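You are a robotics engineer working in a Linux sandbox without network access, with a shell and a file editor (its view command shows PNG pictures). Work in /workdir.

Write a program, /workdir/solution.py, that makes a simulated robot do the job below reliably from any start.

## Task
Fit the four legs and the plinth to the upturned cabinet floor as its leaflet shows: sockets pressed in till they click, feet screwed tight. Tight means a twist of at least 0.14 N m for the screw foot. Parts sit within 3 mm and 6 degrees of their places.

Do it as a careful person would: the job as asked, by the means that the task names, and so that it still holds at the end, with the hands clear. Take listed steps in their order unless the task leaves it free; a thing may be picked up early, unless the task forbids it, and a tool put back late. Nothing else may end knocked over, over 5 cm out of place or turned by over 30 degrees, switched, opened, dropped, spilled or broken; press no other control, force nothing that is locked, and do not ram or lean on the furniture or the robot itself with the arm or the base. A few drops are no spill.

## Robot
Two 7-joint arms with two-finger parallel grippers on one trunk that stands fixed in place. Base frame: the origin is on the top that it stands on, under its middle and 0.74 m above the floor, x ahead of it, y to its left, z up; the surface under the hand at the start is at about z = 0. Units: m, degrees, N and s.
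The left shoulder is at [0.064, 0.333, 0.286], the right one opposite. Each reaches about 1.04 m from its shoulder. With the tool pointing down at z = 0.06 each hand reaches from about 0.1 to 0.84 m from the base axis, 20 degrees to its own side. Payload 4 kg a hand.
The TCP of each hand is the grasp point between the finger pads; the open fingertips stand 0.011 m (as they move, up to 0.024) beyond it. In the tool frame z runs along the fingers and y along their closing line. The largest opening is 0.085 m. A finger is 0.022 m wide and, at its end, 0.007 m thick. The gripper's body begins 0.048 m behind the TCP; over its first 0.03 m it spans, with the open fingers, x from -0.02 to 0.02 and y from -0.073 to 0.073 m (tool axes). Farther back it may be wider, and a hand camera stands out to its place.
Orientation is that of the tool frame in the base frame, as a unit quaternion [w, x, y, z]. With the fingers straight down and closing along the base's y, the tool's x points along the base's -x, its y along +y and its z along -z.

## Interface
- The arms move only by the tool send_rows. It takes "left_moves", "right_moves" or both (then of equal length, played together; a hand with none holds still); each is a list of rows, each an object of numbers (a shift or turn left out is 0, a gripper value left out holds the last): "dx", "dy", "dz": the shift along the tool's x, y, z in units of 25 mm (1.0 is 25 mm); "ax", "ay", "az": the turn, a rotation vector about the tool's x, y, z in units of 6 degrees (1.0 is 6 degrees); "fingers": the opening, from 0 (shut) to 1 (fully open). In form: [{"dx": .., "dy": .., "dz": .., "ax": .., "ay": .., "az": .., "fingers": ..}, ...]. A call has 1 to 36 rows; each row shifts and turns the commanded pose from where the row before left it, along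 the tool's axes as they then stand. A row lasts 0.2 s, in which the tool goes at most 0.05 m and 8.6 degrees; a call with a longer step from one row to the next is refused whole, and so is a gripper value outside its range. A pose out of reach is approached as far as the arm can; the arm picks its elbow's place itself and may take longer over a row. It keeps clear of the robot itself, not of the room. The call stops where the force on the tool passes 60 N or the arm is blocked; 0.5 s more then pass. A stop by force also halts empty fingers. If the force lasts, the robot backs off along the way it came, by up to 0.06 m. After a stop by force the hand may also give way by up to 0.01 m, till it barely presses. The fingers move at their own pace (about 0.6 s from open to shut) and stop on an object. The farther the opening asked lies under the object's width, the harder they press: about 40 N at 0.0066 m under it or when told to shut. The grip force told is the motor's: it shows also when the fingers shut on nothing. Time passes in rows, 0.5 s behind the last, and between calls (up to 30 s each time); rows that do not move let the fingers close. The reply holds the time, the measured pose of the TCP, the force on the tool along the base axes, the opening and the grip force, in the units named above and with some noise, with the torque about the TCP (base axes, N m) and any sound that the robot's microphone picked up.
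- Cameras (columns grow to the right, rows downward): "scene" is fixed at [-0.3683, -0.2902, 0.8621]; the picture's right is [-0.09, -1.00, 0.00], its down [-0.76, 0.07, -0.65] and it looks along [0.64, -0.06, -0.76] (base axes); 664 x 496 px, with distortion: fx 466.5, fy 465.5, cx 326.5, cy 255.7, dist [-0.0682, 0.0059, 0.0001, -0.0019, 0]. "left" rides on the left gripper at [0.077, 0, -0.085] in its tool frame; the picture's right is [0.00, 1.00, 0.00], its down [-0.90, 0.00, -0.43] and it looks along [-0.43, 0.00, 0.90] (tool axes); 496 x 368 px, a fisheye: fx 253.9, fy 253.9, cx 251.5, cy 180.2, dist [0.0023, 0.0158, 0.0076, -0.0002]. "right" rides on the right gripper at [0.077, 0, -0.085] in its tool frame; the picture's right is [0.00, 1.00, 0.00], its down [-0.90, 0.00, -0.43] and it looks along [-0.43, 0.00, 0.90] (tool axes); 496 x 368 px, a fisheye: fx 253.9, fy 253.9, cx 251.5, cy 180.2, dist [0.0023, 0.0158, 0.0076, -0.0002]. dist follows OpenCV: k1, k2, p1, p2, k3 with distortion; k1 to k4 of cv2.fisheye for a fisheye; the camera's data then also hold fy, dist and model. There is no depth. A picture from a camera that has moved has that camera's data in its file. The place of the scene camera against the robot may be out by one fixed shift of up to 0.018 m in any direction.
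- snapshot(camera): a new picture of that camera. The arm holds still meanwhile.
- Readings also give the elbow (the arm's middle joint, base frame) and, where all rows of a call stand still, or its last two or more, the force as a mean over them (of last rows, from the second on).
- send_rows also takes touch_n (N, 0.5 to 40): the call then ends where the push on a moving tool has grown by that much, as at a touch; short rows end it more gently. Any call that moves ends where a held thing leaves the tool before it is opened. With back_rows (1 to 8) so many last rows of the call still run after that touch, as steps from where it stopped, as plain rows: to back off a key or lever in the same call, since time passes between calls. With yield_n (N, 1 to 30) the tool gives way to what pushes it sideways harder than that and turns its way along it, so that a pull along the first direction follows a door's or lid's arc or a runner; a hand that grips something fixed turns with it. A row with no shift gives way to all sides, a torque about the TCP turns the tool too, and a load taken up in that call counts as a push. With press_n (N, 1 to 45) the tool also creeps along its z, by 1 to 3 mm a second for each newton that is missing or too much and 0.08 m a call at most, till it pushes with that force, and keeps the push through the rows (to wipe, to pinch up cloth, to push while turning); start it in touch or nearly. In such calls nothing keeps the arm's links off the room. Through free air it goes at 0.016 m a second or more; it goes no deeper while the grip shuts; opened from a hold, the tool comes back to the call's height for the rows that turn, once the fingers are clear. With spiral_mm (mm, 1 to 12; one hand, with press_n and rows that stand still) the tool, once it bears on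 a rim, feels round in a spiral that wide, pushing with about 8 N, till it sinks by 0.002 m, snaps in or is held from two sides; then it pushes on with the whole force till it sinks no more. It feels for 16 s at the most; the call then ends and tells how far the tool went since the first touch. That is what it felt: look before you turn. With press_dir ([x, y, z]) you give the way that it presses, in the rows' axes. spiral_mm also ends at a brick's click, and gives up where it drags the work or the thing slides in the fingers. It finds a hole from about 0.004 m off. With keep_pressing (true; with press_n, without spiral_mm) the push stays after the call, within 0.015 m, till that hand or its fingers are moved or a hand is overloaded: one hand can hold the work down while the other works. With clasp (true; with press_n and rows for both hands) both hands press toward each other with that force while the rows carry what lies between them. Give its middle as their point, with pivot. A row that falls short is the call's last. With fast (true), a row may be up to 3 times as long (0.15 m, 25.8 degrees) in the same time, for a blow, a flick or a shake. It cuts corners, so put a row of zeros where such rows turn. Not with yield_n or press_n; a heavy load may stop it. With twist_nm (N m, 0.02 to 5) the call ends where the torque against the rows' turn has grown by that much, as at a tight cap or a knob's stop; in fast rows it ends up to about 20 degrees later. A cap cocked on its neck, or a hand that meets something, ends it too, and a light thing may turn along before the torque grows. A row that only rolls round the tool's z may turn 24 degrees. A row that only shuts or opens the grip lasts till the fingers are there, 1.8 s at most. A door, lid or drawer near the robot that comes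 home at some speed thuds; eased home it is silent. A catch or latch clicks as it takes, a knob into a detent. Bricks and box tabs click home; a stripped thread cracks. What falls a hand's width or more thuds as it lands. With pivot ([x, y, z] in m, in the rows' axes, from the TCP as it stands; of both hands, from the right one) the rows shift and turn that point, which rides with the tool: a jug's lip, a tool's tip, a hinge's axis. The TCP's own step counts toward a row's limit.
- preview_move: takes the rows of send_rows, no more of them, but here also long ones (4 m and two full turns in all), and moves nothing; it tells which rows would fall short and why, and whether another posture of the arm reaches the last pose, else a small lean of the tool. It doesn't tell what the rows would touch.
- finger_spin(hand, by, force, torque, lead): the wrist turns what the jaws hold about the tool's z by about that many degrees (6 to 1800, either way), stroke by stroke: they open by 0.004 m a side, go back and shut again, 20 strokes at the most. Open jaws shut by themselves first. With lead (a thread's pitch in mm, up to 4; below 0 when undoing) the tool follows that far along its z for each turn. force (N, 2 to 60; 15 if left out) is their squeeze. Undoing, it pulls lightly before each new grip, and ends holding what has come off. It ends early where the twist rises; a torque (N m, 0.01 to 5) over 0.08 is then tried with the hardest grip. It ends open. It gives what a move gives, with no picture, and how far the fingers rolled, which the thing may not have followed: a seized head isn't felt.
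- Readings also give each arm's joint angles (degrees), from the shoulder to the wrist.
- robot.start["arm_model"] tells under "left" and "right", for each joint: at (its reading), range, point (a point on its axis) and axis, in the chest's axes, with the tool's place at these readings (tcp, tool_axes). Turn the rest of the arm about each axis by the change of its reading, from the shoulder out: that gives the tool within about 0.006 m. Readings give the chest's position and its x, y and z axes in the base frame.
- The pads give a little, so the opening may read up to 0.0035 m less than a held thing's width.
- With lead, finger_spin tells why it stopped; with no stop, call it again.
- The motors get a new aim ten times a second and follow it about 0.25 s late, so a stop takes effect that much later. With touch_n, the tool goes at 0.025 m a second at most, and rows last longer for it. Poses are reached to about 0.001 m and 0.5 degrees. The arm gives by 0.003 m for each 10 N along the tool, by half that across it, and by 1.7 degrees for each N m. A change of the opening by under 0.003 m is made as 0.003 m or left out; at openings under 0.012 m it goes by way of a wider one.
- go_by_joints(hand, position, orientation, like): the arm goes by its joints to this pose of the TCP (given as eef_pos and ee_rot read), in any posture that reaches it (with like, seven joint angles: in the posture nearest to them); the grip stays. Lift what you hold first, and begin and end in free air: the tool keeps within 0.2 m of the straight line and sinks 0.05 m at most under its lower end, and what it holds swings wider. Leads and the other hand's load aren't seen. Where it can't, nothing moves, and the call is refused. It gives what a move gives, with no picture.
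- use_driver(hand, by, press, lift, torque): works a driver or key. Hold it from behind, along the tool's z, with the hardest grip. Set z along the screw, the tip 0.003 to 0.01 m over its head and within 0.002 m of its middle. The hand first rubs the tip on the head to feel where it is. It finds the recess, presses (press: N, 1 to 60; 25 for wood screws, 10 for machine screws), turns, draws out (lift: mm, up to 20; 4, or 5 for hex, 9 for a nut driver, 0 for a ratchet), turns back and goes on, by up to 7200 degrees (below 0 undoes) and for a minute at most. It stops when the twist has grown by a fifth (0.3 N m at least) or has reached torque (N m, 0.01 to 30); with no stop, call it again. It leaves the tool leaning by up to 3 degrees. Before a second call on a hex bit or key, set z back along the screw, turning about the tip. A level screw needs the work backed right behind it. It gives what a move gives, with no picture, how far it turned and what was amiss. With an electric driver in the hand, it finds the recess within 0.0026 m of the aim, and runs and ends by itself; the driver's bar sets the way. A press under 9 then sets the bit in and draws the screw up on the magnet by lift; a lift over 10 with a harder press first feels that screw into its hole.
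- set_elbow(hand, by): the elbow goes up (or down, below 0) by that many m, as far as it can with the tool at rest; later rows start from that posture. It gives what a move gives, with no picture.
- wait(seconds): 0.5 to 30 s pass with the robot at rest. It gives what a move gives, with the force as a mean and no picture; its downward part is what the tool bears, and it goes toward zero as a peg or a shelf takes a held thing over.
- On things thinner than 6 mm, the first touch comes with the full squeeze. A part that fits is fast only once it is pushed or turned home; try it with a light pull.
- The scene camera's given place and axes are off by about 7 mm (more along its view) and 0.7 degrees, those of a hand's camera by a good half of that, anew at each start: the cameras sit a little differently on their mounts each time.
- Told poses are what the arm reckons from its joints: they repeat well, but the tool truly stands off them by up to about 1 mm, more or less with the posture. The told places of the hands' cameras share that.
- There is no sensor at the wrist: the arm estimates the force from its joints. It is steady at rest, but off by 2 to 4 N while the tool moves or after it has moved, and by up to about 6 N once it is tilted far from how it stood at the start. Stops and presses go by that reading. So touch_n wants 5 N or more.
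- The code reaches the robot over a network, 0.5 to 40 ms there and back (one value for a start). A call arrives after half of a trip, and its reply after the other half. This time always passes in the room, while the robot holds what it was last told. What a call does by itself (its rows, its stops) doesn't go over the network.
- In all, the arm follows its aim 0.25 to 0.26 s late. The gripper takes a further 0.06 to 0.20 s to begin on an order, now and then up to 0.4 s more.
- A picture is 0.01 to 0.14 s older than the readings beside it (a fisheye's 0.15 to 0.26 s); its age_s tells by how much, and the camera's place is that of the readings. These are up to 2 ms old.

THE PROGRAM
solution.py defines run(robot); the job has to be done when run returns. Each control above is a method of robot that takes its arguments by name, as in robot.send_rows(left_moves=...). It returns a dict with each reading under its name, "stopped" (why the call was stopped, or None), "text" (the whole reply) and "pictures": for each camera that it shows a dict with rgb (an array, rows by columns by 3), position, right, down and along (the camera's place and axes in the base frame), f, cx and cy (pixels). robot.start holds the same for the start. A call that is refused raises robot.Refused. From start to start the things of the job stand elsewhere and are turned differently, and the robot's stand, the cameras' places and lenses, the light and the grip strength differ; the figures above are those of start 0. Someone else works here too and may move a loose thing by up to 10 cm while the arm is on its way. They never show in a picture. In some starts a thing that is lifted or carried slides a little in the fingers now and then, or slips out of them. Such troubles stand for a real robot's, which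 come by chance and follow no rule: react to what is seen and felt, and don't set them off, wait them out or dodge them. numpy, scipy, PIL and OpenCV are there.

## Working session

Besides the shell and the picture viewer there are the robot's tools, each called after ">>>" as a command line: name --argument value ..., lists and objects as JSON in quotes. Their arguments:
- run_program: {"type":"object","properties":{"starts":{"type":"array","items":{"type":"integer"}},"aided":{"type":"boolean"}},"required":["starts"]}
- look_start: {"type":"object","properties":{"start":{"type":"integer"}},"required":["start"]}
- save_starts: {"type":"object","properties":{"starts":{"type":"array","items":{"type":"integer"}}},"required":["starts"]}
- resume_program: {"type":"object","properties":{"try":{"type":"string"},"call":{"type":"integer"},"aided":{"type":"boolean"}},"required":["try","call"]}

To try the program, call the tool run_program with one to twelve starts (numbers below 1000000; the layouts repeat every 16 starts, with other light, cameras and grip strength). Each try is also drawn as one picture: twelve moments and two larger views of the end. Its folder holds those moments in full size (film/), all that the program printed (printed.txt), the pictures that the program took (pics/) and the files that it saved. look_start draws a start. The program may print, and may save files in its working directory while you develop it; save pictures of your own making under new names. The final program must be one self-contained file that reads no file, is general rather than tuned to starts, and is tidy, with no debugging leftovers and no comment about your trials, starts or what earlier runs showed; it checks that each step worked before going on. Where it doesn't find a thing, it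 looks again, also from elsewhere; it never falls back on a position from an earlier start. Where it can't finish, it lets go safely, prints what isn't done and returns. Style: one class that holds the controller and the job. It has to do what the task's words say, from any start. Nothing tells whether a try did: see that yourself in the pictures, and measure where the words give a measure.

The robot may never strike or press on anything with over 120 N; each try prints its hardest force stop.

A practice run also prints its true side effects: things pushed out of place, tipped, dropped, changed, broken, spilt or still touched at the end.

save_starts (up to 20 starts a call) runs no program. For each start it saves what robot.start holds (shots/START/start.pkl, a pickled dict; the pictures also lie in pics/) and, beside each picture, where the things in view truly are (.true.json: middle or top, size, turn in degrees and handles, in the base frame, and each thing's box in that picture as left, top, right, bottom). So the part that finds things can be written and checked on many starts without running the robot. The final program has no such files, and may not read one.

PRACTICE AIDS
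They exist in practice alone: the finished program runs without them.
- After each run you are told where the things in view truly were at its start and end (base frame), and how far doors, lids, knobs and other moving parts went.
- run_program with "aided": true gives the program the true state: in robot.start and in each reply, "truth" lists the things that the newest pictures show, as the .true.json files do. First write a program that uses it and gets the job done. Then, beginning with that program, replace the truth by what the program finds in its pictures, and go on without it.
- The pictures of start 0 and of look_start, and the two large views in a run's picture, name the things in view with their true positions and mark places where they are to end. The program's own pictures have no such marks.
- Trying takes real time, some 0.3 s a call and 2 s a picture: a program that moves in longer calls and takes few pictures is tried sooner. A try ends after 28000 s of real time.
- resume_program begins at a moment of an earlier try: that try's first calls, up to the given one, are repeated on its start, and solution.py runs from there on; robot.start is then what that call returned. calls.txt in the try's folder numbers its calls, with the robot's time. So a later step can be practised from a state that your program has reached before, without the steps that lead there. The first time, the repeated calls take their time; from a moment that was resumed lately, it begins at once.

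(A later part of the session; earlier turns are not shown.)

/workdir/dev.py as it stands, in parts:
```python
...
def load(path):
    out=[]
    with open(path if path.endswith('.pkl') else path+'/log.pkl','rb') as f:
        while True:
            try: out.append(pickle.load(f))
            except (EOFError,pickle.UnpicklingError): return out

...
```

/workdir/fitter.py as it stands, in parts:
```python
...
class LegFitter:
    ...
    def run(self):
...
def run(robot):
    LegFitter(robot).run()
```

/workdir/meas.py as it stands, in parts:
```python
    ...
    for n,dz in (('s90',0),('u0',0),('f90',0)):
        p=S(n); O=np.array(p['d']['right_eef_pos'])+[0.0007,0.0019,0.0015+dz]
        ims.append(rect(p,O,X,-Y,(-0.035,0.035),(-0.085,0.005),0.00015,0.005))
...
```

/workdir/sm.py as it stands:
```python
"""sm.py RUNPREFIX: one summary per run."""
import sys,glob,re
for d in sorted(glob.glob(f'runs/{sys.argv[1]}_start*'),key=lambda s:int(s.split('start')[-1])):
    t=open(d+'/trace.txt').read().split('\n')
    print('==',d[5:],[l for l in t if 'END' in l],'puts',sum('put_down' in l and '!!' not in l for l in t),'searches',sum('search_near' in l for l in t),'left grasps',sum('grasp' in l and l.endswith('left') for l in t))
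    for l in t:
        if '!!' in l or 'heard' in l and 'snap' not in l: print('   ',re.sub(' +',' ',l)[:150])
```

>>> run_program --starts '[200,201,202,203,204,205,206,207,208,209,210,211]' --aided false

```text
start 200: the program ran to its end; ended at 1367 s after 637 calls; force stops 0; side effects: none; picture: runs/023_start200/film.png
truly, at the start (base frame, m): leg tube middle [-0.014, -0.178, 0.016], turned -53.0 degrees; leg tube middle [0.495, -0.745, 0.043], turned 81.0 degrees; leg tube middle [0.28, -0.108, 0.052], turned 126.0 degrees; leg tube middle [0.738, -0.661, 0.052], turned -93.0 degrees; plinth board middle [0.535, -0.229, 0.047], turned -45.0 degrees; leg socket middle [0.126, -0.255, 0.019], turned 139.0 degrees; leg socket middle [0.375, -0.567, 0.019], turned -67.0 degrees; leg socket middle [0.185, -0.371, 0.019], turned -151.0 degrees; leg socket middle [0.662, -0.709, 0.032], turned -61.0 degrees; screw foot middle [0.179, -0.115, 0.035], turned -126.0 degrees; screw foot middle [0.587, -0.523, 0.035], turned -45.0 degrees; screw foot middle [0.221, 0.003, 0.033], turned 6.0 degrees; screw foot middle [0.648, -0.585, 0.035], turned -45.0 degrees; leg leaflet middle [0.643, -0.121, 0.133], turned -45.0 degrees; cabinet floor panel middle [0.417, -0.347, 0.018], turned -45.0 degrees; leg kit board middle [0.449, -0.315, 0.018], turned -45.0 degrees
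truly, at the end (base frame, m): leg tube middle [0.563, -0.392, 0.078], turned -137.0 degrees; leg tube middle [0.29, -0.282, 0.078], turned 43.0 degrees; leg tube middle [0.481, -0.474, 0.078], turned 133.0 degrees; leg tube middle [0.372, -0.201, 0.078], turned -137.0 degrees; plinth board middle [0.375, -0.389, 0.065], turned -45.0 degrees; leg socket middle [0.563, -0.392, 0.036], turned 135.0 degrees; leg socket middle [0.29, -0.282, 0.036], turned -45.0 degrees; leg socket middle [0.372, -0.201, 0.036], turned -45.0 degrees; leg socket middle [0.481, -0.474, 0.036], turned -45.0 degrees; screw foot middle [0.563, -0.392, 0.12], turned 168.0 degrees; screw foot middle [0.29, -0.282, 0.12], turned -6.0 degrees; screw foot middle [0.481, -0.474, 0.12], turned -118.0 degrees; screw foot middle [0.372, -0.201, 0.12], turned -19.0 degrees; cabinet floor panel middle [0.418, -0.346, 0.018], turned -45.0 degrees; leg kit board middle [0.449, -0.315, 0.018], turned -45.0 degrees

start 201: the program ran to its end; ended at 1317 s after 604 calls; force stops 0; side effects: none; picture: runs/023_start201/film.png
truly, at the start (base frame, m): leg tube middle [0.175, -0.057, 0.052], turned 169.0 degrees; leg tube middle [0.548, -0.768, 0.043], turned -174.0 degrees; leg tube middle [0.354, -0.087, 0.052], turned -7.0 degrees; leg tube middle [0.698, -0.687, 0.052], turned 158.0 degrees; plinth board middle [0.535, -0.228, 0.047], turned -45.0 degrees; leg socket middle [0.155, -0.287, 0.019], turned 78.0 degrees; leg socket middle [0.511, -0.643, 0.019], turned 37.0 degrees; leg socket middle [0.185, -0.172, 0.028], turned -171.0 degrees; leg socket middle [0.591, -0.704, 0.019], turned -56.0 degrees; screw foot middle [0.587, -0.523, 0.035], turned -45.0 degrees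; screw foot middle [0.271, -0.05, 0.033], turned -59.0 degrees; screw foot middle [0.648, -0.585, 0.035], turned -45.0 degrees; leg leaflet middle [0.643, -0.121, 0.133], turned -45.0 degrees; cabinet floor panel middle [0.417, -0.346, 0.018], turned -45.0 degrees; leg kit board middle [0.449, -0.315, 0.018], turned -45.0 degrees
truly, at the end (base frame, m): leg tube middle [0.481, -0.474, 0.078], turned 43.0 degrees; leg tube middle [0.372, -0.201, 0.078], turned -47.0 degrees; leg tube middle [0.291, -0.282, 0.078], turned -47.0 degrees; leg tube middle [0.562, -0.393, 0.078], turned -137.0 degrees; plinth board middle [0.374, -0.39, 0.065], turned -45.0 degrees; leg socket middle [0.372, -0.201, 0.036], turned 135.0 degrees; leg socket middle [0.29, -0.282, 0.036], turned 135.0 degrees; leg socket middle [0.562, -0.393, 0.036], turned 135.0 degrees; leg socket middle [0.481, -0.474, 0.036], turned -45.0 degrees; screw foot middle [0.562, -0.393, 0.12], turned 161.0 degrees; screw foot middle [0.291, -0.282, 0.12], turned -6.0 degrees; screw foot middle [0.481, -0.474, 0.12], turned 178.0 degrees; screw foot middle [0.372, -0.201, 0.12], turned -51.0 degrees; cabinet floor panel middle [0.417, -0.346, 0.018], turned -45.0 degrees; leg kit board middle [0.449, -0.315, 0.018], turned -45.0 degrees

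start 202: the program ran to its end; ended at 1373 s after 634 calls; force stops 0; side effects: none; picture: runs/023_start202/film.png
truly, at the start (base frame, m): leg tube middle [0.279, -0.038, 0.052], turned -75.0 degrees; leg tube middle [0.686, -0.708, 0.052], turned 87.0 degrees; leg tube middle [0.003, -0.145, 0.016], turned -48.0 degrees; leg tube middle [0.583, -0.715, 0.043], turned -5.0 degrees; plinth board middle [0.571, -0.193, 0.047], turned -45.0 degrees; leg socket middle [0.143, -0.255, 0.019], turned 26.0 degrees; leg socket middle [0.446, -0.527, 0.019], turned -43.0 degrees; leg socket middle [0.105, -0.163, 0.019], turned -114.0 degrees; leg socket middle [0.621, -0.649, 0.024], turned -48.0 degrees; screw foot middle [0.249, -0.181, 0.033], turned 161.0 degrees; screw foot middle [0.622, -0.488, 0.035], turned -45.0 degrees; screw foot middle [0.361, -0.073, 0.033], turned 28.0 degrees; screw foot middle [0.718, -0.588, 0.033], turned -133.0 degrees; leg leaflet middle [0.678, -0.086, 0.133], turned -45.0 degrees; leg kit board middle [0.484, -0.279, 0.018], turned -45.0 degrees; cabinet floor panel middle [0.452, -0.311, 0.018], turned -45.0 degrees
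truly, at the end (base frame, m): leg tube middle [0.325, -0.248, 0.078], turned -137.0 degrees; leg tube middle [0.407, -0.166, 0.078], turned -137.0 degrees; leg tube middle [0.598, -0.357, 0.078], turned -136.0 degrees; leg tube middle [0.516, -0.439, 0.078], turned 43.0 degrees; plinth board middle [0.41, -0.355, 0.065], turned -45.0 degrees; leg socket middle [0.598, -0.357, 0.036], turned 135.0 degrees; leg socket middle [0.326, -0.248, 0.036], turned -45.0 degrees; leg socket middle [0.516, -0.439, 0.036], turned 135.0 degrees; leg socket middle [0.407, -0.166, 0.036], turned -45.0 degrees; screw foot middle [0.407, -0.166, 0.12], turned 140.0 degrees; screw foot middle [0.325, -0.248, 0.12], turned -50.0 degrees; screw foot middle [0.516, -0.439, 0.12], turned -23.0 degrees; screw foot middle [0.598, -0.357, 0.12], turned -156.0 degrees; cabinet floor panel middle [0.453, -0.311, 0.018], turned -45.0 degrees; leg kit board middle [0.484, -0.279, 0.018], turned -45.0 degrees

start 203: the program ran to its end; ended at 1381 s after 623 calls; force stops 0; side effects: none; picture: runs/023_start203/film.png
truly, at the start (base frame, m): leg tube middle [0.291, -0.045, 0.052], turned -143.0 degrees; leg tube middle [0.611, -0.778, 0.016], turned -46.0 degrees; leg tube middle [0.213, -0.025, 0.052], turned -61.0 degrees; leg tube middle [0.702, -0.646, 0.052], turned -45.0 degrees; plinth board middle [0.535, -0.229, 0.047], turned -45.0 degrees; leg socket middle [-0.015, -0.165, 0.019], turned -2.0 degrees; leg socket middle [0.489, -0.628, 0.019], turned -75.0 degrees; leg socket middle [0.121, 0.036, 0.019], turned -75.0 degrees; leg socket middle [0.573, -0.705, 0.019], turned -20.0 degrees; screw foot middle [0.219, -0.379, 0.024], turned -76.0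 degrees; screw foot middle [0.587, -0.523, 0.035], turned -45.0 degrees; screw foot middle [0.26, -0.129, 0.033], turned -57.0 degrees; screw foot middle [0.648, -0.585, 0.035], turned -45.0 degrees; leg leaflet middle [0.643, -0.121, 0.133], turned -45.0 degrees; cabinet floor panel middle [0.417, -0.347, 0.018], turned -45.0 degrees; leg kit board middle [0.449, -0.315, 0.018], turned -45.0 degrees
truly, at the end (base frame, m): leg tube middle [0.481, -0.474, 0.078], turned -137.0 degrees; leg tube middle [0.562, -0.393, 0.078], turned -47.0 degrees; leg tube middle [0.371, -0.202, 0.078], turned -47.0 degrees; leg tube middle [0.29, -0.283, 0.078], turned -137.0 degrees; plinth board middle [0.374, -0.39, 0.065], turned -45.0 degrees; leg socket middle [0.562, -0.393, 0.036], turned -45.0 degrees; leg socket middle [0.481, -0.474, 0.036], turned -45.0 degrees; leg socket middle [0.29, -0.283, 0.036], turned -45.0 degrees; leg socket middle [0.371, -0.202, 0.036], turned 135.0 degrees; screw foot middle [0.562, -0.393, 0.12], turned -91.0 degrees; screw foot middle [0.481, -0.474, 0.12], turned -49.0 degrees; screw foot middle [0.29, -0.283, 0.12], turned -107.0 degrees; screw foot middle [0.371, -0.202, 0.12], turned -54.0 degrees; cabinet floor panel middle [0.417, -0.347, 0.018], turned -45.0 degrees; leg kit board middle [0.449, -0.315, 0.018], turned -45.0 degrees
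Trying again, as the socket is not where it was

start 204: the program ran to its end; ended at 1396 s after 644 calls; force stops 0; side effects: none; picture: runs/023_start204/film.png
truly, at the start (base frame, m): leg tube middle [0.305, -0.081, 0.052], turned -56.0 degrees; leg tube middle [0.522, -0.764, 0.043], turned -44.0 degrees; leg tube middle [0.098, -0.131, 0.052], turned -99.0 degrees; leg tube middle [0.77, -0.748, 0.016], turned 60.0 degrees; plinth board middle [0.552, -0.245, 0.047], turned -45.0 degrees; leg socket middle [0.011, -0.196, 0.019], turned 44.0 degrees; leg socket middle [0.435, -0.619, 0.019], turned -137.0 degrees; leg socket middle [0.19, -0.361, 0.019], turned -156.0 degrees; leg socket middle [0.555, -0.691, 0.019], turned -45.0 degrees; screw foot middle [0.279, -0.163, 0.033], turned -149.0 degrees; screw foot middle [0.587, -0.523, 0.035], turned -45.0 degrees; screw foot middle [0.226, -0.034, 0.033], turned 86.0 degrees; screw foot middle [0.658, -0.633, 0.033], turned -20.0 degrees; cabinet floor panel middle [0.417, -0.346, 0.018], turned -45.0 degrees; leg leaflet middle [0.643, -0.121, 0.133], turned -45.0 degrees; leg kit board middle [0.449, -0.315, 0.018], turned -45.0 degrees
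truly, at the end (base frame, m): leg tube middle [0.481, -0.474, 0.078], turned -47.0 degrees; leg tube middle [0.29, -0.284, 0.078], turned -47.0 degrees; leg tube middle [0.371, -0.202, 0.078], turned -137.0 degrees; leg tube middle [0.562, -0.393, 0.078], turned 43.0 degrees; plinth board middle [0.375, -0.39, 0.065], turned -45.0 degrees; leg socket middle [0.371, -0.202, 0.036], turned -45.0 degrees; leg socket middle [0.29, -0.284, 0.036], turned 135.0 degrees; leg socket middle [0.562, -0.393, 0.036], turned -45.0 degrees; leg socket middle [0.481, -0.474, 0.036], turned -45.0 degrees; screw foot middle [0.481, -0.474, 0.12], turned 116.0 degrees; screw foot middle [0.29, -0.284, 0.12], turned -11.0 degrees; screw foot middle [0.371, -0.202, 0.12], turned 60.0 degrees; screw foot middle [0.562, -0.393, 0.12], turned -32.0 degrees; cabinet floor panel middle [0.417, -0.347, 0.018], turned -45.0 degrees; leg kit board middle [0.449, -0.315, 0.018], turned -45.0 degrees

start 205: the program ran to its end; ended at 1388 s after 642 calls; force stops 0; side effects: none; picture: runs/023_start205/film.png
truly, at the start (base frame, m): leg tube middle [0.213, -0.141, 0.052], turned -157.0 degrees; leg tube middle [0.703, -0.802, 0.016], turned 35.0 degrees; leg tube middle [0.182, -0.072, 0.052], turned -152.0 degrees; leg tube middle [0.567, -0.81, 0.043], turned -146.0 degrees; plinth board middle [0.535, -0.229, 0.047], turned -45.0 degrees; leg socket middle [0.05, -0.204, 0.019], turned 141.0 degrees; leg socket middle [0.423, -0.606, 0.019], turned 74.0 degrees; leg socket middle [0.255, -0.035, 0.028], turned 53.0 degrees; leg socket middle [0.609, -0.662, 0.03], turned 21.0 degrees; screw foot middle [0.314, -0.113, 0.033], turned -4.0 degrees;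 screw foot middle [0.587, -0.523, 0.035], turned -45.0 degrees; screw foot middle [0.152, -0.009, 0.033], turned 122.0 degrees; screw foot middle [0.648, -0.585, 0.035], turned -45.0 degrees; leg leaflet middle [0.649, -0.124, 0.133], turned -44.0 degrees; leg kit board middle [0.449, -0.315, 0.018], turned -45.0 degrees; cabinet floor panel middle [0.417, -0.347, 0.018], turned -45.0 degrees
truly, at the end (base frame, m): leg tube middle [0.481, -0.474, 0.078], turned 133.0 degrees; leg tube middle [0.563, -0.393, 0.078], turned -47.0 degrees; leg tube middle [0.372, -0.202, 0.078], turned 133.0 degrees; leg tube middle [0.29, -0.283, 0.078], turned -137.0 degrees; plinth board middle [0.374, -0.39, 0.065], turned -45.0 degrees; leg socket middle [0.563, -0.393, 0.036], turned 135.0 degrees; leg socket middle [0.481, -0.474, 0.036], turned 135.0 degrees; leg socket middle [0.29, -0.283, 0.036], turned 135.0 degrees; leg socket middle [0.372, -0.202, 0.036], turned 135.0 degrees; screw foot middle [0.481, -0.474, 0.12], turned -97.0 degrees; screw foot middle [0.29, -0.283, 0.12], turned -8.0 degrees; screw foot middle [0.563, -0.393, 0.12], turned 57.0 degrees; screw foot middle [0.372, -0.202, 0.12], turned -52.0 degrees; cabinet floor panel middle [0.418, -0.347, 0.018], turned -45.0 degrees; leg kit board middle [0.449, -0.315, 0.018], turned -45.0 degrees
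Taking another way, as go_by_joints was refused: it found no way there; nothing moved
Trying again, as there is no clear way for the arm

start 206: the program ran to its end; ended at 1334 s after 617 calls; force stops 0; side effects: none; picture: runs/023_start206/film.png
truly, at the start (base frame, m): leg tube middle [0.189, -0.279, 0.052], turned 44.0 degrees; leg tube middle [0.538, -0.749, 0.043], turned 133.0 degrees; leg tube middle [0.139, -0.459, 0.043], turned 22.0 degrees; leg tube middle [0.676, -0.605, 0.052], turned -134.0 degrees; plinth board middle [0.535, -0.229, 0.047], turned -45.0 degrees; leg socket middle [0.098, -0.243, 0.019], turned -132.0 degrees; leg socket middle [0.364, -0.554, 0.019], turned 178.0 degrees; leg socket middle [0.011, -0.18, 0.019], turned -148.0 degrees; leg socket middle [0.625, -0.631, 0.028], turned 139.0 degrees; screw foot middle [0.316, -0.097, 0.033], turned 69.0 degrees; screw foot middle [0.587, -0.523, 0.035], turned -45.0 degrees; screw foot middle [0.175, -0.192, 0.033], turned -16.0 degrees; screw foot middle [0.668, -0.764, 0.018], turned 74.0 degrees; leg leaflet middle [0.643, -0.121, 0.133], turned -45.0 degrees; cabinet floor panel middle [0.417, -0.347, 0.018], turned -45.0 degrees
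truly, at the end (base frame, m): leg tube middle [0.481, -0.475, 0.078], turned 44.0 degrees; leg tube middle [0.371, -0.202, 0.078], turned 133.0 degrees; leg tube middle [0.563, -0.393, 0.078], turned 134.0 degrees; leg tube middle [0.29, -0.283, 0.078], turned -137.0 degrees; plinth board middle [0.374, -0.39, 0.065], turned -45.0 degrees; leg socket middle [0.371, -0.202, 0.036], turned 135.0 degrees; leg socket middle [0.29, -0.283, 0.036], turned 135.0 degrees; leg socket middle [0.562, -0.393, 0.036], turned 135.0 degrees; leg socket middle [0.481, -0.474, 0.036], turned 135.0 degrees; screw foot middle [0.29, -0.283, 0.12], turned 24.0 degrees; screw foot middle [0.481, -0.475, 0.12], turned -65.0 degrees; screw foot middle [0.371, -0.202, 0.12], turned -47.0 degrees; screw foot middle [0.563, -0.393, 0.12], turned 73.0 degrees; cabinet floor panel middle [0.417, -0.347, 0.018], turned -45.0 degrees; leg kit board middle [0.449, -0.315, 0.018], turned -45.0 degrees

start 207: the program ran to its end; ended at 1551 s after 736 calls; force stops 0; side effects: none; picture: runs/023_start207/film.png
truly, at the start (base frame, m): leg tube middle [0.283, -0.132, 0.052], turned -68.0 degrees; leg tube middle [0.517, -0.743, 0.043], turned -84.0 degrees; leg tube middle [-0.072, -0.231, 0.043], turned 29.0 degrees; leg tube middle [0.778, -0.734, 0.016], turned 46.0 degrees; plinth board middle [0.535, -0.229, 0.047], turned -45.0 degrees; leg socket middle [0.276, -0.028, 0.028], turned 11.0 degrees; leg socket middle [0.401, -0.574, 0.019], turned 90.0 degrees; leg socket middle [0.128, -0.116, 0.028], turned -74.0 degrees; leg socket middle [0.59, -0.643, 0.03], turned -45.0 degrees; screw foot middle [0.127, -0.256, 0.021], turned -111.0 degrees;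 screw foot middle [0.601, -0.781, 0.024], turned -72.0 degrees; screw foot middle [0.04, -0.23, 0.024], turned -57.0 degrees; screw foot middle [0.648, -0.585, 0.035], turned -45.0 degrees; leg leaflet middle [0.643, -0.121, 0.133], turned -45.0 degrees; cabinet floor panel middle [0.417, -0.347, 0.018], turned -45.0 degrees; leg kit board middle [0.449, -0.315, 0.018], turned -45.0 degrees
truly, at the end (base frame, m): leg tube middle [0.482, -0.473, 0.078], turned -137.0 degrees; leg tube middle [0.291, -0.282, 0.078], turned -47.0 degrees; leg tube middle [0.372, -0.201, 0.078], turned -47.0 degrees; leg tube middle [0.563, -0.392, 0.078], turned -137.0 degrees; plinth board middle [0.375, -0.39, 0.065], turned -45.0 degrees; leg socket middle [0.482, -0.473, 0.036], turned -45.0 degrees; leg socket middle [0.291, -0.282, 0.036], turned -45.0 degrees; leg socket middle [0.563, -0.392, 0.036], turned -45.0 degrees; leg socket middle [0.372, -0.201, 0.036], turned 135.0 degrees; screw foot middle [0.563, -0.392, 0.12], turned -47.0 degrees; screw foot middle [0.482, -0.473, 0.12], turned 12.0 degrees; screw foot middle [0.372, -0.201, 0.12], turned -123.0 degrees; screw foot middle [0.291, -0.282, 0.12], turned -6.0 degrees; cabinet floor panel middle [0.418, -0.346, 0.018], turned -45.0 degrees; leg kit board middle [0.449, -0.315, 0.018], turned -45.0 degrees
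Trying again, as the socket is not where it was
Trying again, as a move was stopped: stopped (right hand): the held thing left the tool; the commanded pose is now the measured one

start 208: the program ran to its end; ended at 1460 s after 692 calls; force stops 0; side effects: none; picture: runs/023_start208/film.png
truly, at the start (base frame, m): leg tube middle [0.087, 0.048, 0.043], turned -23.0 degrees; leg tube middle [0.649, -0.699, 0.052], turned -45.0 degrees; leg tube middle [0.207, -0.192, 0.052], turned -145.0 degrees; leg tube middle [0.549, -0.72, 0.043], turned 134.0 degrees; plinth board middle [0.535, -0.229, 0.047], turned -45.0 degrees; leg socket middle [-0.028, -0.146, 0.019], turned 53.0 degrees; leg socket middle [0.455, -0.644, 0.019], turned -70.0 degrees; leg socket middle [0.109, -0.116, 0.031], turned -85.0 degrees; leg socket middle [0.614, -0.757, 0.019], turned -161.0 degrees; screw foot middle [0.14, -0.267, 0.024], turned 50.0 degrees; screw foot middle [0.587, -0.523, 0.035], turned -45.0 degrees; screw foot middle [0.298, -0.064, 0.033], turned -125.0 degrees; screw foot middle [0.674, -0.622, 0.031], turned 157.0 degrees; leg leaflet middle [0.643, -0.121, 0.133], turned -45.0 degrees; cabinet floor panel middle [0.417, -0.347, 0.018], turned -45.0 degrees; leg kit board middle [0.449, -0.315, 0.018], turned -45.0 degrees
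truly, at the end (base frame, m): leg tube middle [0.563, -0.393, 0.078], turned -47.0 degrees; leg tube middle [0.371, -0.202, 0.078], turned -47.0 degrees; leg tube middle [0.481, -0.474, 0.078], turned -137.0 degrees; leg tube middle [0.29, -0.283, 0.078], turned 133.0 degrees; plinth board middle [0.374, -0.391, 0.065], turned -45.0 degrees; leg socket middle [0.372, -0.202, 0.036], turned -45.0 degrees; leg socket middle [0.563, -0.393, 0.036], turned 135.0 degrees; leg socket middle [0.29, -0.283, 0.036], turned 135.0 degrees; leg socket middle [0.481, -0.474, 0.036], turned -45.0 degrees; screw foot middle [0.371, -0.202, 0.12], turned 75.0 degrees; screw foot middle [0.29, -0.283, 0.12], turned -24.0 degrees; screw foot middle [0.481, -0.474, 0.12], turned 126.0 degrees; screw foot middle [0.563, -0.393, 0.12], turned 77.0 degrees; cabinet floor panel middle [0.418, -0.347, 0.018], turned -45.0 degrees; leg kit board middle [0.449, -0.315, 0.018], turned -45.0 degrees
Trying again, as the socket is not between the fingers
Trying again, as a move was stopped: stopped (right hand): the held thing left the tool; the commanded pose is now the measured one
Trying again, as the foot is not where it was

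start 209: the program ran to its end; ended at 1297 s after 596 calls; force stops 0; side effects: none; picture: runs/023_start209/film.png
truly, at the start (base frame, m): leg tube middle [0.263, -0.057, 0.052], turned 134.0 degrees; leg tube middle [0.667, -0.732, 0.052], turned -86.0 degrees; leg tube middle [0.116, 0.057, 0.043], turned -11.0 degrees; leg tube middle [0.702, -0.646, 0.052], turned -45.0 degrees; plinth board middle [0.535, -0.229, 0.047], turned -45.0 degrees; leg socket middle [0.072, -0.124, 0.032], turned 128.0 degrees; leg socket middle [0.516, -0.706, 0.019], turned 66.0 degrees; leg socket middle [0.195, 0.011, 0.028], turned -143.0 degrees; leg socket middle [0.582, -0.772, 0.019], turned -37.0 degrees; screw foot middle [0.045, -0.214, 0.024], turned -98.0 degrees; screw foot middle [0.587, -0.523, 0.035], turned -45.0 degrees; screw foot middle [0.175, -0.354, 0.024], turned -44.0 degrees; screw foot middle [0.648, -0.585, 0.035], turned -45.0 degrees; leg leaflet middle [0.643, -0.121, 0.133], turned -45.0 degrees
truly, at the end (base frame, m): leg tube middle [0.29, -0.283, 0.078], turned 133.0 degrees; leg tube middle [0.563, -0.393, 0.078], turned -47.0 degrees; leg tube middle [0.481, -0.474, 0.078], turned -47.0 degrees; leg tube middle [0.371, -0.202, 0.078], turned -47.0 degrees; plinth board middle [0.374, -0.39, 0.065], turned -45.0 degrees; leg socket middle [0.563, -0.393, 0.036], turned 135.0 degrees; leg socket middle [0.481, -0.474, 0.036], turned 135.0 degrees; leg socket middle [0.29, -0.283, 0.036], turned 135.0 degrees; leg socket middle [0.371, -0.202, 0.036], turned -45.0 degrees; screw foot middle [0.563, -0.393, 0.12], turned -92.0 degrees; screw foot middle [0.29, -0.283, 0.12], turned -20.0 degrees; screw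 foot middle [0.371, -0.202, 0.12], turned 77.0 degrees; screw foot middle [0.481, -0.474, 0.12], turned -40.0 degrees; cabinet floor panel middle [0.417, -0.347, 0.018], turned -45.0 degrees; leg kit board middle [0.449, -0.315, 0.018], turned -45.0 degrees

start 210: the program ran to its end; ended at 1328 s after 616 calls; force stops 0; side effects: none; picture: runs/023_start210/film.png
truly, at the start (base frame, m): leg tube middle [0.167, -0.021, 0.052], turned -32.0 degrees; leg tube middle [0.687, -0.712, 0.052], turned 138.0 degrees; leg tube middle [0.22, -0.118, 0.052], turned 118.0 degrees; leg tube middle [0.578, -0.808, 0.043], turned -34.0 degrees; plinth board middle [0.535, -0.229, 0.047], turned -45.0 degrees; leg socket middle [0.262, -0.034, 0.028], turned 71.0 degrees; leg socket middle [0.433, -0.602, 0.019], turned -173.0 degrees; leg socket middle [0.02, -0.21, 0.019], turned 26.0 degrees; leg socket middle [0.556, -0.709, 0.019], turned 7.0 degrees; screw foot middle [0.141, -0.267, 0.024], turned -6.0 degrees; screw foot middle [0.587, -0.523, 0.035], turned -45.0 degrees; screw foot middle [0.285, -0.15, 0.027], turned -163.0 degrees; screw foot middle [0.684, -0.61, 0.033], turned 13.0 degrees; leg leaflet middle [0.643, -0.121, 0.133], turned -45.0 degrees; cabinet floor panel middle [0.417, -0.347, 0.018], turned -45.0 degrees; leg kit board middle [0.449, -0.315, 0.018], turned -45.0 degrees
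truly, at the end (base frame, m): leg tube middle [0.481, -0.474, 0.078], turned -137.0 degrees; leg tube middle [0.563, -0.392, 0.078], turned 133.0 degrees; leg tube middle [0.29, -0.283, 0.078], turned 43.0 degrees; leg tube middle [0.371, -0.202, 0.078], turned -47.0 degrees; plinth board middle [0.374, -0.39, 0.065], turned -45.0 degrees; leg socket middle [0.29, -0.283, 0.036], turned 135.0 degrees; leg socket middle [0.481, -0.474, 0.036], turned 135.0 degrees; leg socket middle [0.563, -0.392, 0.036], turned 135.0 degrees; leg socket middle [0.371, -0.202, 0.036], turned 135.0 degrees; screw foot middle [0.563, -0.392, 0.12], turned 9.0 degrees; screw foot middle [0.29, -0.283, 0.12], turned -22.0 degrees; screw foot middle [0.371, -0.202, 0.12], turned 180.0 degrees; screw foot middle [0.481, -0.474, 0.12], turned 75.0 degrees; cabinet floor panel middle [0.417, -0.346, 0.018], turned -45.0 degrees; leg kit board middle [0.449, -0.315, 0.018], turned -45.0 degrees

start 211: the program ran to its end; ended at 1387 s after 630 calls; force stops 0; side effects: none; picture: runs/023_start211/film.png
truly, at the start (base frame, m): leg tube middle [0.198, -0.4, 0.043], turned -124.0 degrees; leg tube middle [0.591, -0.786, 0.043], turned 100.0 degrees; leg tube middle [0.259, -0.125, 0.052], turned 90.0 degrees; leg tube middle [0.702, -0.646, 0.052], turned -45.0 degrees; plinth board middle [0.535, -0.229, 0.047], turned -45.0 degrees; leg socket middle [0.272, -0.019, 0.028], turned -37.0 degrees; leg socket middle [0.427, -0.618, 0.019], turned 102.0 degrees; leg socket middle [0.135, -0.243, 0.024], turned -107.0 degrees; leg socket middle [0.59, -0.643, 0.03], turned -45.0 degrees; screw foot middle [0.035, -0.209, 0.024], turned 158.0 degrees;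 screw foot middle [0.587, -0.523, 0.035], turned -45.0 degrees; screw foot middle [0.333, -0.081, 0.033], turned -146.0 degrees; screw foot middle [0.648, -0.585, 0.035], turned -45.0 degrees; leg leaflet middle [0.643, -0.121, 0.133], turned -45.0 degrees; cabinet floor panel middle [0.417, -0.347, 0.018], turned -45.0 degrees; leg kit board middle [0.449, -0.315, 0.018], turned -45.0 degrees
truly, at the end (base frame, m): leg tube middle [0.291, -0.283, 0.078], turned -137.0 degrees; leg tube middle [0.372, -0.202, 0.078], turned -137.0 degrees; leg tube middle [0.481, -0.474, 0.078], turned 43.0 degrees; leg tube middle [0.563, -0.393, 0.078], turned 43.0 degrees; plinth board middle [0.375, -0.39, 0.065], turned -45.0 degrees; leg socket middle [0.291, -0.283, 0.036], turned 135.0 degrees; leg socket middle [0.481, -0.474, 0.036], turned 135.0 degrees; leg socket middle [0.563, -0.393, 0.036], turned -45.0 degrees; leg socket middle [0.372, -0.202, 0.036], turned 135.0 degrees; screw foot middle [0.563, -0.393, 0.12], turned 174.0 degrees; screw foot middle [0.291, -0.283, 0.12], turned -6.0 degrees; screw foot middle [0.481, -0.474, 0.12], turned 110.0 degrees; screw foot middle [0.372, -0.202, 0.12], turned -52.0 degrees; cabinet floor panel middle [0.418, -0.347, 0.018], turned -45.0 degrees; leg kit board middle [0.449, -0.315, 0.018], turned -45.0 degrees
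Trying again, as the socket is not where it was
```

```bash
cd /workdir; python3 sm.py 023 | cut -c1-170; for s in 200 207; do grep -n "finger_spin" runs/023_start$s/calls.txt | cut -c1-400 | head -5; done
```

```text
== 023_start200 [' 1367 #637  END wall 3658 cpu 79'] puts 0 searches 0 left grasps 0
== 023_start201 [' 1317 #604  END wall 3527 cpu 95'] puts 0 searches 0 left grasps 0
== 023_start202 [' 1373 #634  END wall 3716 cpu 84'] puts 0 searches 0 left grasps 0
== 023_start203 [' 1380 #623  END wall 3648 cpu 78'] puts 0 searches 1 left grasps 0
     172 #97 !! confirm the socket is not where it was q [0.01]
== 023_start204 [' 1396 #644  END wall 3710 cpu 84'] puts 1 searches 1 left grasps 0
== 023_start205 [' 1388 #642  END wall 3736 cpu 85'] puts 2 searches 1 left grasps 0
     513 #340 !! fit there is no clear way for the arm q []
== 023_start206 [' 1334 #617  END wall 3598 cpu 72'] puts 0 searches 0 left grasps 0
== 023_start207 [' 1551 #736  END wall 4104 cpu 104'] puts 2 searches 4 left grasps 0
     170 #98 !! confirm the socket is not where it was q [0.]
     579 #374 !! fit a move was stopped: stopped (right hand): the held thing left the tool; the commanded pose is now the measured one q []
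== 023_start208 [' 1460 #692  END wall 3926 cpu 88'] puts 1 searches 3 left grasps 0
     216 #132 !! fit the socket is not between the fingers q []
     308 #191 go_by_joints heard: thud | stopped (right hand): the held thing left the tool; the commanded pose is now the measured one z164.1
     308 #191 !! fit a move was stopped: stopped (right hand): the held thing left the tool; the commanded pose is now the measured one q []
     1064 #569 !! confirm the foot is not where it was q [0.4]
== 023_start209 [' 1297 #596  END wall 3490 cpu 74'] puts 0 searches 0 left grasps 0
== 023_start210 [' 1328 #616  END wall 3645 cpu 73'] puts 0 searches 0 left grasps 0
== 023_start211 [' 1387 #630  END wall 3782 cpu 107'] puts 1 searches 1 left grasps 0
     297 #185 !! confirm the socket is not where it was q [0.41]
476:476 761.0 s finger_spin
477:477 823.4 s finger_spin
521:521 935.2 s finger_spin
522:522 988.2 s finger_spin
566:566 1099.3 s finger_spin
538:538 887.5 s finger_spin
539:539 950.9 s finger_spin
583:583 1069.3 s finger_spin
584:584 1119.3 s finger_spin
629:629 1237.2 s finger_spin
```

View /workdir/runs/023_start208/film.png

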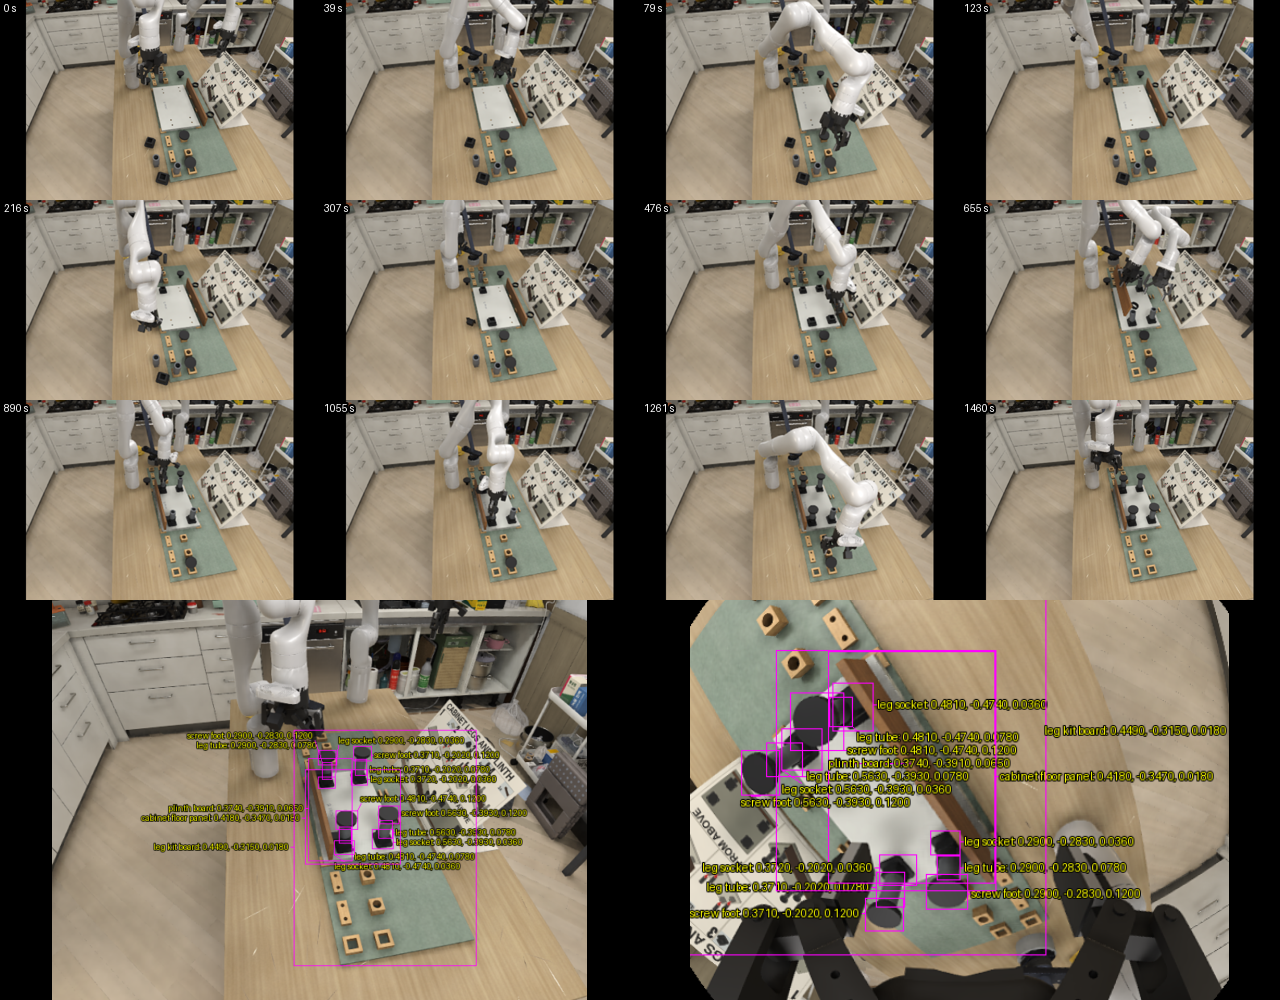

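```bash
cd /workdir; cat > chk.py <<'EOF'
"""chk.py RUNPREFIX: clicks and twists per traced run."""
import sys,glob,re,dev
for d in sorted(glob.glob(f'runs/{sys.argv[1]}_start*')):
    c=dev.load(d); heard=[r.get('heard') for n,k,r in c if not isinstance(r,str) and r.get('heard')]
    sp=[r for n,k,r in c if n=='finger_spin' and not isinstance(r,str) and r['stopped']]
    print(d[-3:],heard,[re.sub('.*rose','rose',r['stopped'])[:60] for r in sp][:1],len(sp),[round(r['right_eef_pos'][2]*1000,1) for r in sp])
print(sp[-1]['text'])
EOF
python3 chk.py 023 | cut -c1-420
```

```text
200 ['snap', 'snap', 'snap', 'snap'] ['rose to the torque asked for'] 4 [146.9, 147.7, 147.7, 147.8]
201 ['snap', 'snap', 'snap', 'snap'] ['rose to the torque asked for'] 4 [148.3, 147.3, 148.2, 147.2]
202 ['snap', 'snap', 'snap', 'snap'] ['rose to the torque asked for'] 4 [146.3, 146.4, 148.3, 145.9]
203 ['snap', 'snap', 'snap', 'snap'] ['rose to the torque asked for'] 4 [146.0, 148.2, 147.1, 146.9]
204 ['snap', 'snap', 'snap', 'snap'] ['rose to the torque asked for'] 4 [147.4, 147.7, 148.3, 147.7]
205 ['snap', 'snap', 'snap', 'snap'] ['rose to the torque asked for'] 4 [146.5, 148.5, 148.6, 149.6]
206 ['snap', 'snap', 'snap', 'snap'] ['rose to the torque asked for'] 4 [148.8, 150.4, 148.7, 150.0]
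207 ['snap', 'snap', 'snap', 'snap'] ['rose to the torque asked for'] 4 [145.6, 147.2, 148.7, 147.4]
208 ['snap', 'snap', 'thud', 'snap', 'snap'] ['rose to the torque asked for'] 4 [146.6, 148.2, 145.6, 146.2]
209 ['snap', 'snap', 'snap', 'snap'] ['rose to the torque asked for'] 4 [145.5, 146.8, 147.2, 148.1]
210 ['snap', 'snap', 'snap', 'snap'] ['rose to the torque asked for'] 4 [144.5, 147.1, 146.4, 147.3]
211 ['snap', 'snap', 'snap', 'snap'] ['rose to the torque asked for'] 4 [148.6, 149.1, 149.7, 149.1]
clock: 1356.8
left_eef_pos: [0.3192, 0.48, 0.3202]
left_ee_rot: [0.001, 0.792, -0.61, 0.0]
left_wrist_force: [0.0, -0.2, 0.0]
left_mean force: [-0.03, -0.19, 0.13]
left_ft_torque: [0.07, 0.01, -0.02]
left_width: 0.0851
left_gripper_force: 0.1
left_joint angles: [2.3, -1.8, 32.0, 105.7, 0.9, 75.9, 104.7]
left_elbow: [0.051, 0.337, 0.706]
right_eef_pos: [0.5623, -0.3932, 0.1491]
right_ee_rot: [-0.002, 0.726, -0.688, -0.009]
right_wrist_force: [-0.8, -2.0, 0.3]
right_mean force: [-0.9, -2.03, 0.1]
right_ft_torque: [0.24, -0.41, -0.06]
right_width: 0.0665
right_gripper_force: 0.1
right_joint angles: [5.8, 36.6, 22.2, 87.4, -15.9, 59.9, -66.2]
right_elbow: [0.312, -0.3098, 0.6221]
chest position: [-0.0001, -0.0002, 0.2859]
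chest axes: [[1.0, 0.0, 0.0], [0.0, 1.0, 0.0], [0.0, 0.0, 1.0]]
fingers rolled: 476.0
strokes: 5
stopped: the twist at the wrist rose to the torque asked for
```

```bash
cd /workdir; grep -n "" runs/023_start205/trace.txt | awk '$3+0>=0' | sed -n '/#30[0-9]/,/#39[0-9]/p' | cut -c1-170 | head -32; cat src/10_vision.py
```

```text
88:  449 #300    confirm ->  q[0.9]
89:  454 #304    confirm ->  q[0.93]
90:  457 #305    advance 10 -> 0.0004905 F[-0.4, 0.6, 1.6] M[-0.07, 0.25, 0.26] w50.4 z29.3 
91:  462 #308   put_down 
92:  462 #308    prospects tube arr(720, 4, 4) <[-24.5, 34.7, 15.8] tilt89.8 yaw34.0> -> arr(720,) 
93:  462 #308    prospects tube arr(720, 4, 4) <[0.0, 0.0, 0.0] tilt0.0 yaw-165.0> -> arr(720,) 
94:  462 #308    prospects tube arr(720, 4, 4) <[-42.5, 0.0, 15.9] tilt90.0 yaw-90.0> -> arr(720,) 
95:  462 #308    prospects tube arr(720, 4, 4) <[42.5, 0.0, 15.9] tilt90.0 yaw-90.0> -> arr(720,) 
96:  479 #311    advance 6 -> 0.01498 F[0.5, -2.3, -0.3] M[0.29, 0.23, 0.12] w32.0 z57.0 the force on the
97:  482 #314  fit tube 2 
98:  482 #314   search_near [0.4176, -0.3465, 0.0433] 
99:  496 #327    take_stock -> [] missing []
100:  500 #328   grasp tube<[411.9, -303.9, 42.7] tilt89.7 yaw7.5> grip(lean 70 h64 o42) right
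101:  501 #330    confirm ->  q[0.91]
102:  505 #334    confirm ->  q[0.9]
103:  508 #335    advance 10 -> 0.0009105 F[-0.6, 0.0, -0.2] M[-0.19, 0.0, 0.09] w41.6 z59.5 
104:  512 #338  fit tube 2 
105:  513 #340  !! fit there is no clear way for the arm q []
106:  513 #340  recover 
107:  513 #341  put_down 
108:  513 #341   prospects tube arr(720, 4, 4) <[-6.5, 42.0, 15.8] tilt89.8 yaw7.6> -> arr(720,) 
109:  513 #341   prospects tube arr(720, 4, 4) <[0.0, 0.0, 0.0] tilt0.0 yaw180.0> -> arr(720,) 
110:  513 #341   prospects tube arr(720, 4, 4) <[-42.5, 0.0, 15.9] tilt90.0 yaw151.1> -> arr(720,) 
111:  513 #341   prospects tube arr(720, 4, 4) <[42.5, 0.0, 15.9] tilt90.0 yaw151.1> -> arr(720,) 
112:  532 #346   advance 6 -> 0.01391 F[-0.9, 0.3, 2.4] M[0.53, -0.15, 0.27] w32.0 z90.3 the force on the
113:  535 #349  fit tube 2 
114:  542 #352   grasp tube<[375.6, -388.8, 26.3] tilt0.1 yaw-120.0> grip(lean -0 h70 o50) right
115:  543 #354    confirm ->  q[0.86]
116:  546 #358    confirm ->  q[0.86]
117:  548 #359    advance 10 -> 0.0009146 F[-0.5, 0.5, 1.4] M[0.0, -0.09, 0.25] w50.4 z96.9 
118:  552 #362  fit tube 2 
119:  557 #365   measure_grip q0.76 moved [ 0.7  0.1 -0.2] rot [-0.   0.2 -0.1]
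# -------------------------------------------------------------------------------- pictures

VOXEL = 0.004
GOOD_FIT = 0.6


def camera_pose(picture):
    pose = shift(picture["position"])
    pose[:3, :3] = np.transpose([picture["right"], picture["down"], picture["along"]])
    return pose


def project(view, points):
    """Pixel coordinates of points; those behind the camera fall outside the picture."""
    x, y, z = np.moveaxis((points - view.pose[:3, 3]) @ view.pose[:3, :3], -1, 0)
    lens, k = view.lens, view.lens["dist"]
    off_axis = np.hypot(x, y) + 1e-9
    if lens["model"] == "fisheye":
        radius = np.minimum(np.arctan2(off_axis, z), 1.5)
        radius = radius * np.polyval([k[3], k[2], k[1], k[0], 1], radius ** 2)
    else:
        radius = np.minimum(off_axis / np.maximum(z, 1e-6), 1.5)
        radius = radius * np.polyval([k[4], k[1], k[0], 1], radius ** 2)
    return np.stack([lens["cx"] + lens["f"] * radius * x / off_axis,
                     lens["cy"] + lens["fy"] * radius * y / off_axis], -1)


def sight_lines(view, pixels):
    """Unit directions in the base frame through pixels (N, 2) of a hand camera."""
    lens, k = view.lens, view.lens["dist"]
    flat = (pixels - [lens["cx"], lens["cy"]]) / [lens["f"], lens["fy"]]
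    off_axis = norm(flat)
    for _ in range(8):
        off_axis = norm(flat) / np.polyval([k[3], k[2], k[1], k[0], 1], off_axis ** 2)
    return np.c_[unit(flat) * np.sin(off_axis)[:, None], np.cos(off_axis)] @ view.pose[:3, :3].T


def sample(image, pixels):
    """An image's values at pixel coordinates, 0 outside it."""
    flat = pixels.reshape(-1, 2).astype(np.float32)
    grid = np.resize(flat, (len(flat) // 1024 + 1, 1024, 2))
    values = cv2.remap(image, grid, None, cv2.INTER_LINEAR).reshape(-1, *image.shape[2:])
    return values[:len(flat)].reshape(pixels.shape[:-1] + image.shape[2:])


def paint(mask, view, pose, prisms, value=1):
    """Fill the outline of a body into a mask."""
    for prism in prisms:
        low, high = rims(prism)
        cuts = np.linspace(0, 1, int((prism.z1 - prism.z0) / 0.06) + 2)
        for a, b in zip(cuts, cuts[1:]):
            pixels = project(view, carry(pose, np.r_[low + (high - low) * a,
                                                     low + (high - low) * b]))
            if (norm(pixels - [view.lens["cx"], view.lens["cy"]]) < 1.35 * view.lens["f"]).any():
                hull = cv2.convexHull(np.round(pixels * 16).astype(np.int32))
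                cv2.fillConvexPoly(mask, hull, value, shift=4)
    return mask


def unhidden(view, centres, radii):
    """Where a hand camera's picture is not covered by the spheres or by the lens rim."""
    mask = np.zeros(view.rgb.shape[:2], np.uint8)
    cv2.circle(mask, (int(view.lens["cx"]), int(view.lens["cy"])), int(1.05 * view.lens["f"]), 1,
               -1)
    arc = np.linspace(0, 2 * np.pi, 12, endpoint=False)[:, None]
    for centre, radius in zip(centres, radii):
        line = centre - view.pose[:3, 3]
        if norm(line) > 1.5 * radius and angle(line, view.pose[:3, 2]) < 80:
            across = unit(np.cross(line, view.pose[:3, 0]))
            ring = across * np.cos(arc) + np.cross(unit(line), across) * np.sin(arc)
            pixels = project(view, centre + ring * (1.04 * radius + 0.0005))
            cv2.fillConvexPoly(mask, cv2.convexHull(np.round(pixels).astype(np.int32)), 0)
    return mask


def find_kit(views, cell=0.01):
    """The kit's rough pose, from its green mat with the white panel on it, and the match."""
    xs, ys = np.arange(-0.3, 1.2, cell), np.arange(-1.1, 1.1, cell)
    ground = np.stack(np.meshgrid(xs, ys, [0.015]), -1)[:, :, 0]
    total, count = np.zeros(ground.shape[:2] + (2,)), np.zeros(ground.shape[:2])
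    for view in views:
        pixels = project(view, ground)
        seen = sample(view.free, pixels) > 0
        rgb = sample(cv2.GaussianBlur(np.float32(view.rgb), (0, 0), 1.5), pixels) + 10
        green = rgb @ [-1, 2, -1] / rgb.sum(-1)
        white = rgb.min(-1) / np.median(rgb.min(-1)[seen])
        total[seen] += np.c_[np.clip((green[seen] - np.median(green[seen])) / 0.06, -0.3, 1),
                             np.clip((white[seen] - 1) / 0.5, -0.3, 1)]
        count += seen
    evidence = (total / np.maximum(count, 1)[..., None]).astype(np.float32)
    window = np.stack(np.meshgrid(*[np.arange(-56, 57) * cell] * 2, [0.0]), -1)[:, :, 0]
    best = (0.0, None)
    for heading in range(0, 360, 2):
        x, y, _ = np.moveaxis(window @ turn(Z, heading)[:3, :3], -1, 0)
        panel = (abs(x) < 0.18) & (abs(y) < 0.11)
        mat = (abs(x) < 0.45) & (abs(y - 0.045) < 0.165) & ~panel
        around = (abs(x) < 0.5) & (abs(y - 0.045) < 0.215) & ~mat
        kernels = mat / mat.sum() - around / around.sum(), (panel / panel.sum() - mat / mat.sum())
        score = sum(cv2.filter2D(evidence[..., i], -1, kernel, borderType=cv2.BORDER_CONSTANT)
                    for i, kernel in enumerate(kernels))
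        row, column = np.unravel_index(score.argmax(), score.shape)
        if score.max() > best[0]:
            best = score.max(), shift([xs[column], ys[row], 0]) @ turn(Z, heading)
    return best[1], best[0]


def find_holes(view):
    """Pixel centres of the small dark spots on a white ground."""
    blue = np.float32(view.rgb[..., 2])
    ground = cv2.medianBlur(blue.astype(np.uint8), 31).astype(np.float32) + 1
    shade = cv2.GaussianBlur(blue, (0, 0), 0.7) / ground
    labels, _ = ndimage.label(shade < 0.75)
    found, white = [], view.rgb[blue >= np.percentile(blue, 90)].mean(0)
    for number, box in enumerate(ndimage.find_objects(labels), 1):
        wide = tuple(slice(s.start - 4, s.stop + 4) for s in box)
        sizes = [s.stop - s.start for s in box]
        if (not 3 <= min(sizes) <= max(sizes) <= 24 or min(s.start for s in wide) < 0
                or wide[0].stop > blue.shape[0] or wide[1].stop > blue.shape[1]):
            continue
        spot = ndimage.binary_dilation(labels[wide] == number, iterations=2)
        around = view.rgb[wide][~spot].mean(0) / white
        if (view.free[wide].all() and shade[wide][~spot].min() > 0.8 and shade[wide].min() < 0.62
                and around.min() > 0.8 * around.max() and around.min() > 0.45):
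            weight = np.clip((0.9 - shade[wide]) / 0.35, 0, 1) * spot
            row, column = ndimage.center_of_mass(weight)
            found.append((wide[1].start + column, wide[0].start + row))
    return np.reshape(found, (-1, 2))


def at_height(view, pixels, height):
    lines = sight_lines(view, pixels)
    return view.pose[:3, 3] + lines * ((height - view.pose[2, 3]) / lines[:, 2:])


def match_holes(view, panel, tolerance):
    """The numbers and the pixels of the panel's holes that a picture shows."""
    pixels = find_holes(view)
    if not len(pixels):
        return np.zeros(0, int), pixels
    gaps = norm(carry(panel, HOLES)[:, None] - at_height(view, pixels, panel[2, 3] + PANEL_TOP))
    numbers = np.flatnonzero(gaps.min(1) < tolerance)
    return numbers, pixels[gaps.argmin(1)[numbers]]


def find_panel(view, rough):
    """The panel's pose from its holes, either way round near a rough pose; None if unsure."""
    spots = at_height(view, find_holes(view), PANEL_TOP)
    best = (6, None)
    for (a, b), (i, j) in itertools.product(itertools.permutations(spots, 2),
                                            itertools.combinations(range(8), 2)):
        span, known = b - a, HOLES[j] - HOLES[i]
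        if norm(known) < 0.2 or abs(norm(span) - norm(known)) > 0.015:
            continue
        pose = turn(Z, np.degrees(np.arctan2(span[1], span[0]) - np.arctan2(known[1], known[0])))
        pose[:3, 3] = (a + b) / 2 - pose[:3, :3] @ (HOLES[i] + HOLES[j]) / 2
        gaps = norm(carry(pose, HOLES)[:, None] - spots).min(1)
        score = (gaps < 0.009).sum() + 1 / (1 + 1000 * gaps.mean())
        if score > best[0] and norm(pose[:3, 3] - rough[:3, 3]) < 0.07:
            best = score, pose
    return best[1]


def colours_at(views, points):
    """The colours of the points in all pictures that show them."""
    pixels = [project(view, points) for view in views]
    return np.vstack([sample(view.rgb, where)[sample(view.free, where) > 0]
                      for view, where in zip(views, pixels)])


def right_way_round(views, panel):
    """The panel's pose with its front told from its back, to which the holes lie nearer."""
    ways = panel, panel @ shift(Y * (LEGS[0, 1] + LEGS[2, 1])) @ turn(Z, 180)
    strip = np.array([[x, y, PANEL_TOP] for x in np.linspace(-0.1, 0.1, 9) for y in (-0.1, -0.092)])

    def whiteness(way):
        return np.median(colours_at(views, carry(way, strip))[:, 2])

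    return max(ways, key=whiteness)


def seen_from(view, mount):
    """The same picture with another place of the camera on the hand."""
    return SimpleNamespace(**{**vars(view), "pose": view.tool @ mount})


def calibrate(views, mount, panel):
    """The camera's place on the hand and the panel's pose that best explain the holes seen."""
    def apply(step):
        return mount @ nudge(step), panel @ nudge(np.r_[step[6:9], 0, 0, step[9]])

    def misses(step):
        new_mount, new_panel = apply(step)
        holes = carry(new_panel, HOLES)
        return np.concatenate(
            [(project(seen_from(view, new_mount), holes[numbers]) - pixels).ravel()
             for view, (numbers, pixels) in zip(views, matches)]
            + [step[:6] / [0.02, 0.02, 0.02, 0.04, 0.04, 0.04], [step[8] / 0.001]])

    step = np.zeros(10)
    for tolerance in (0.017, 0.008, 0.003):
        matches = [match_holes(seen_from(view, apply(step)[0]), apply(step)[1], tolerance)
                   for view in views]
        step = least_squares(misses, step, x_scale=0.001, loss="cauchy").x
    count = sum(len(numbers) for numbers, _ in matches)
    return (*apply(step), count, np.sqrt(np.mean(misses(step) ** 2)))
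```

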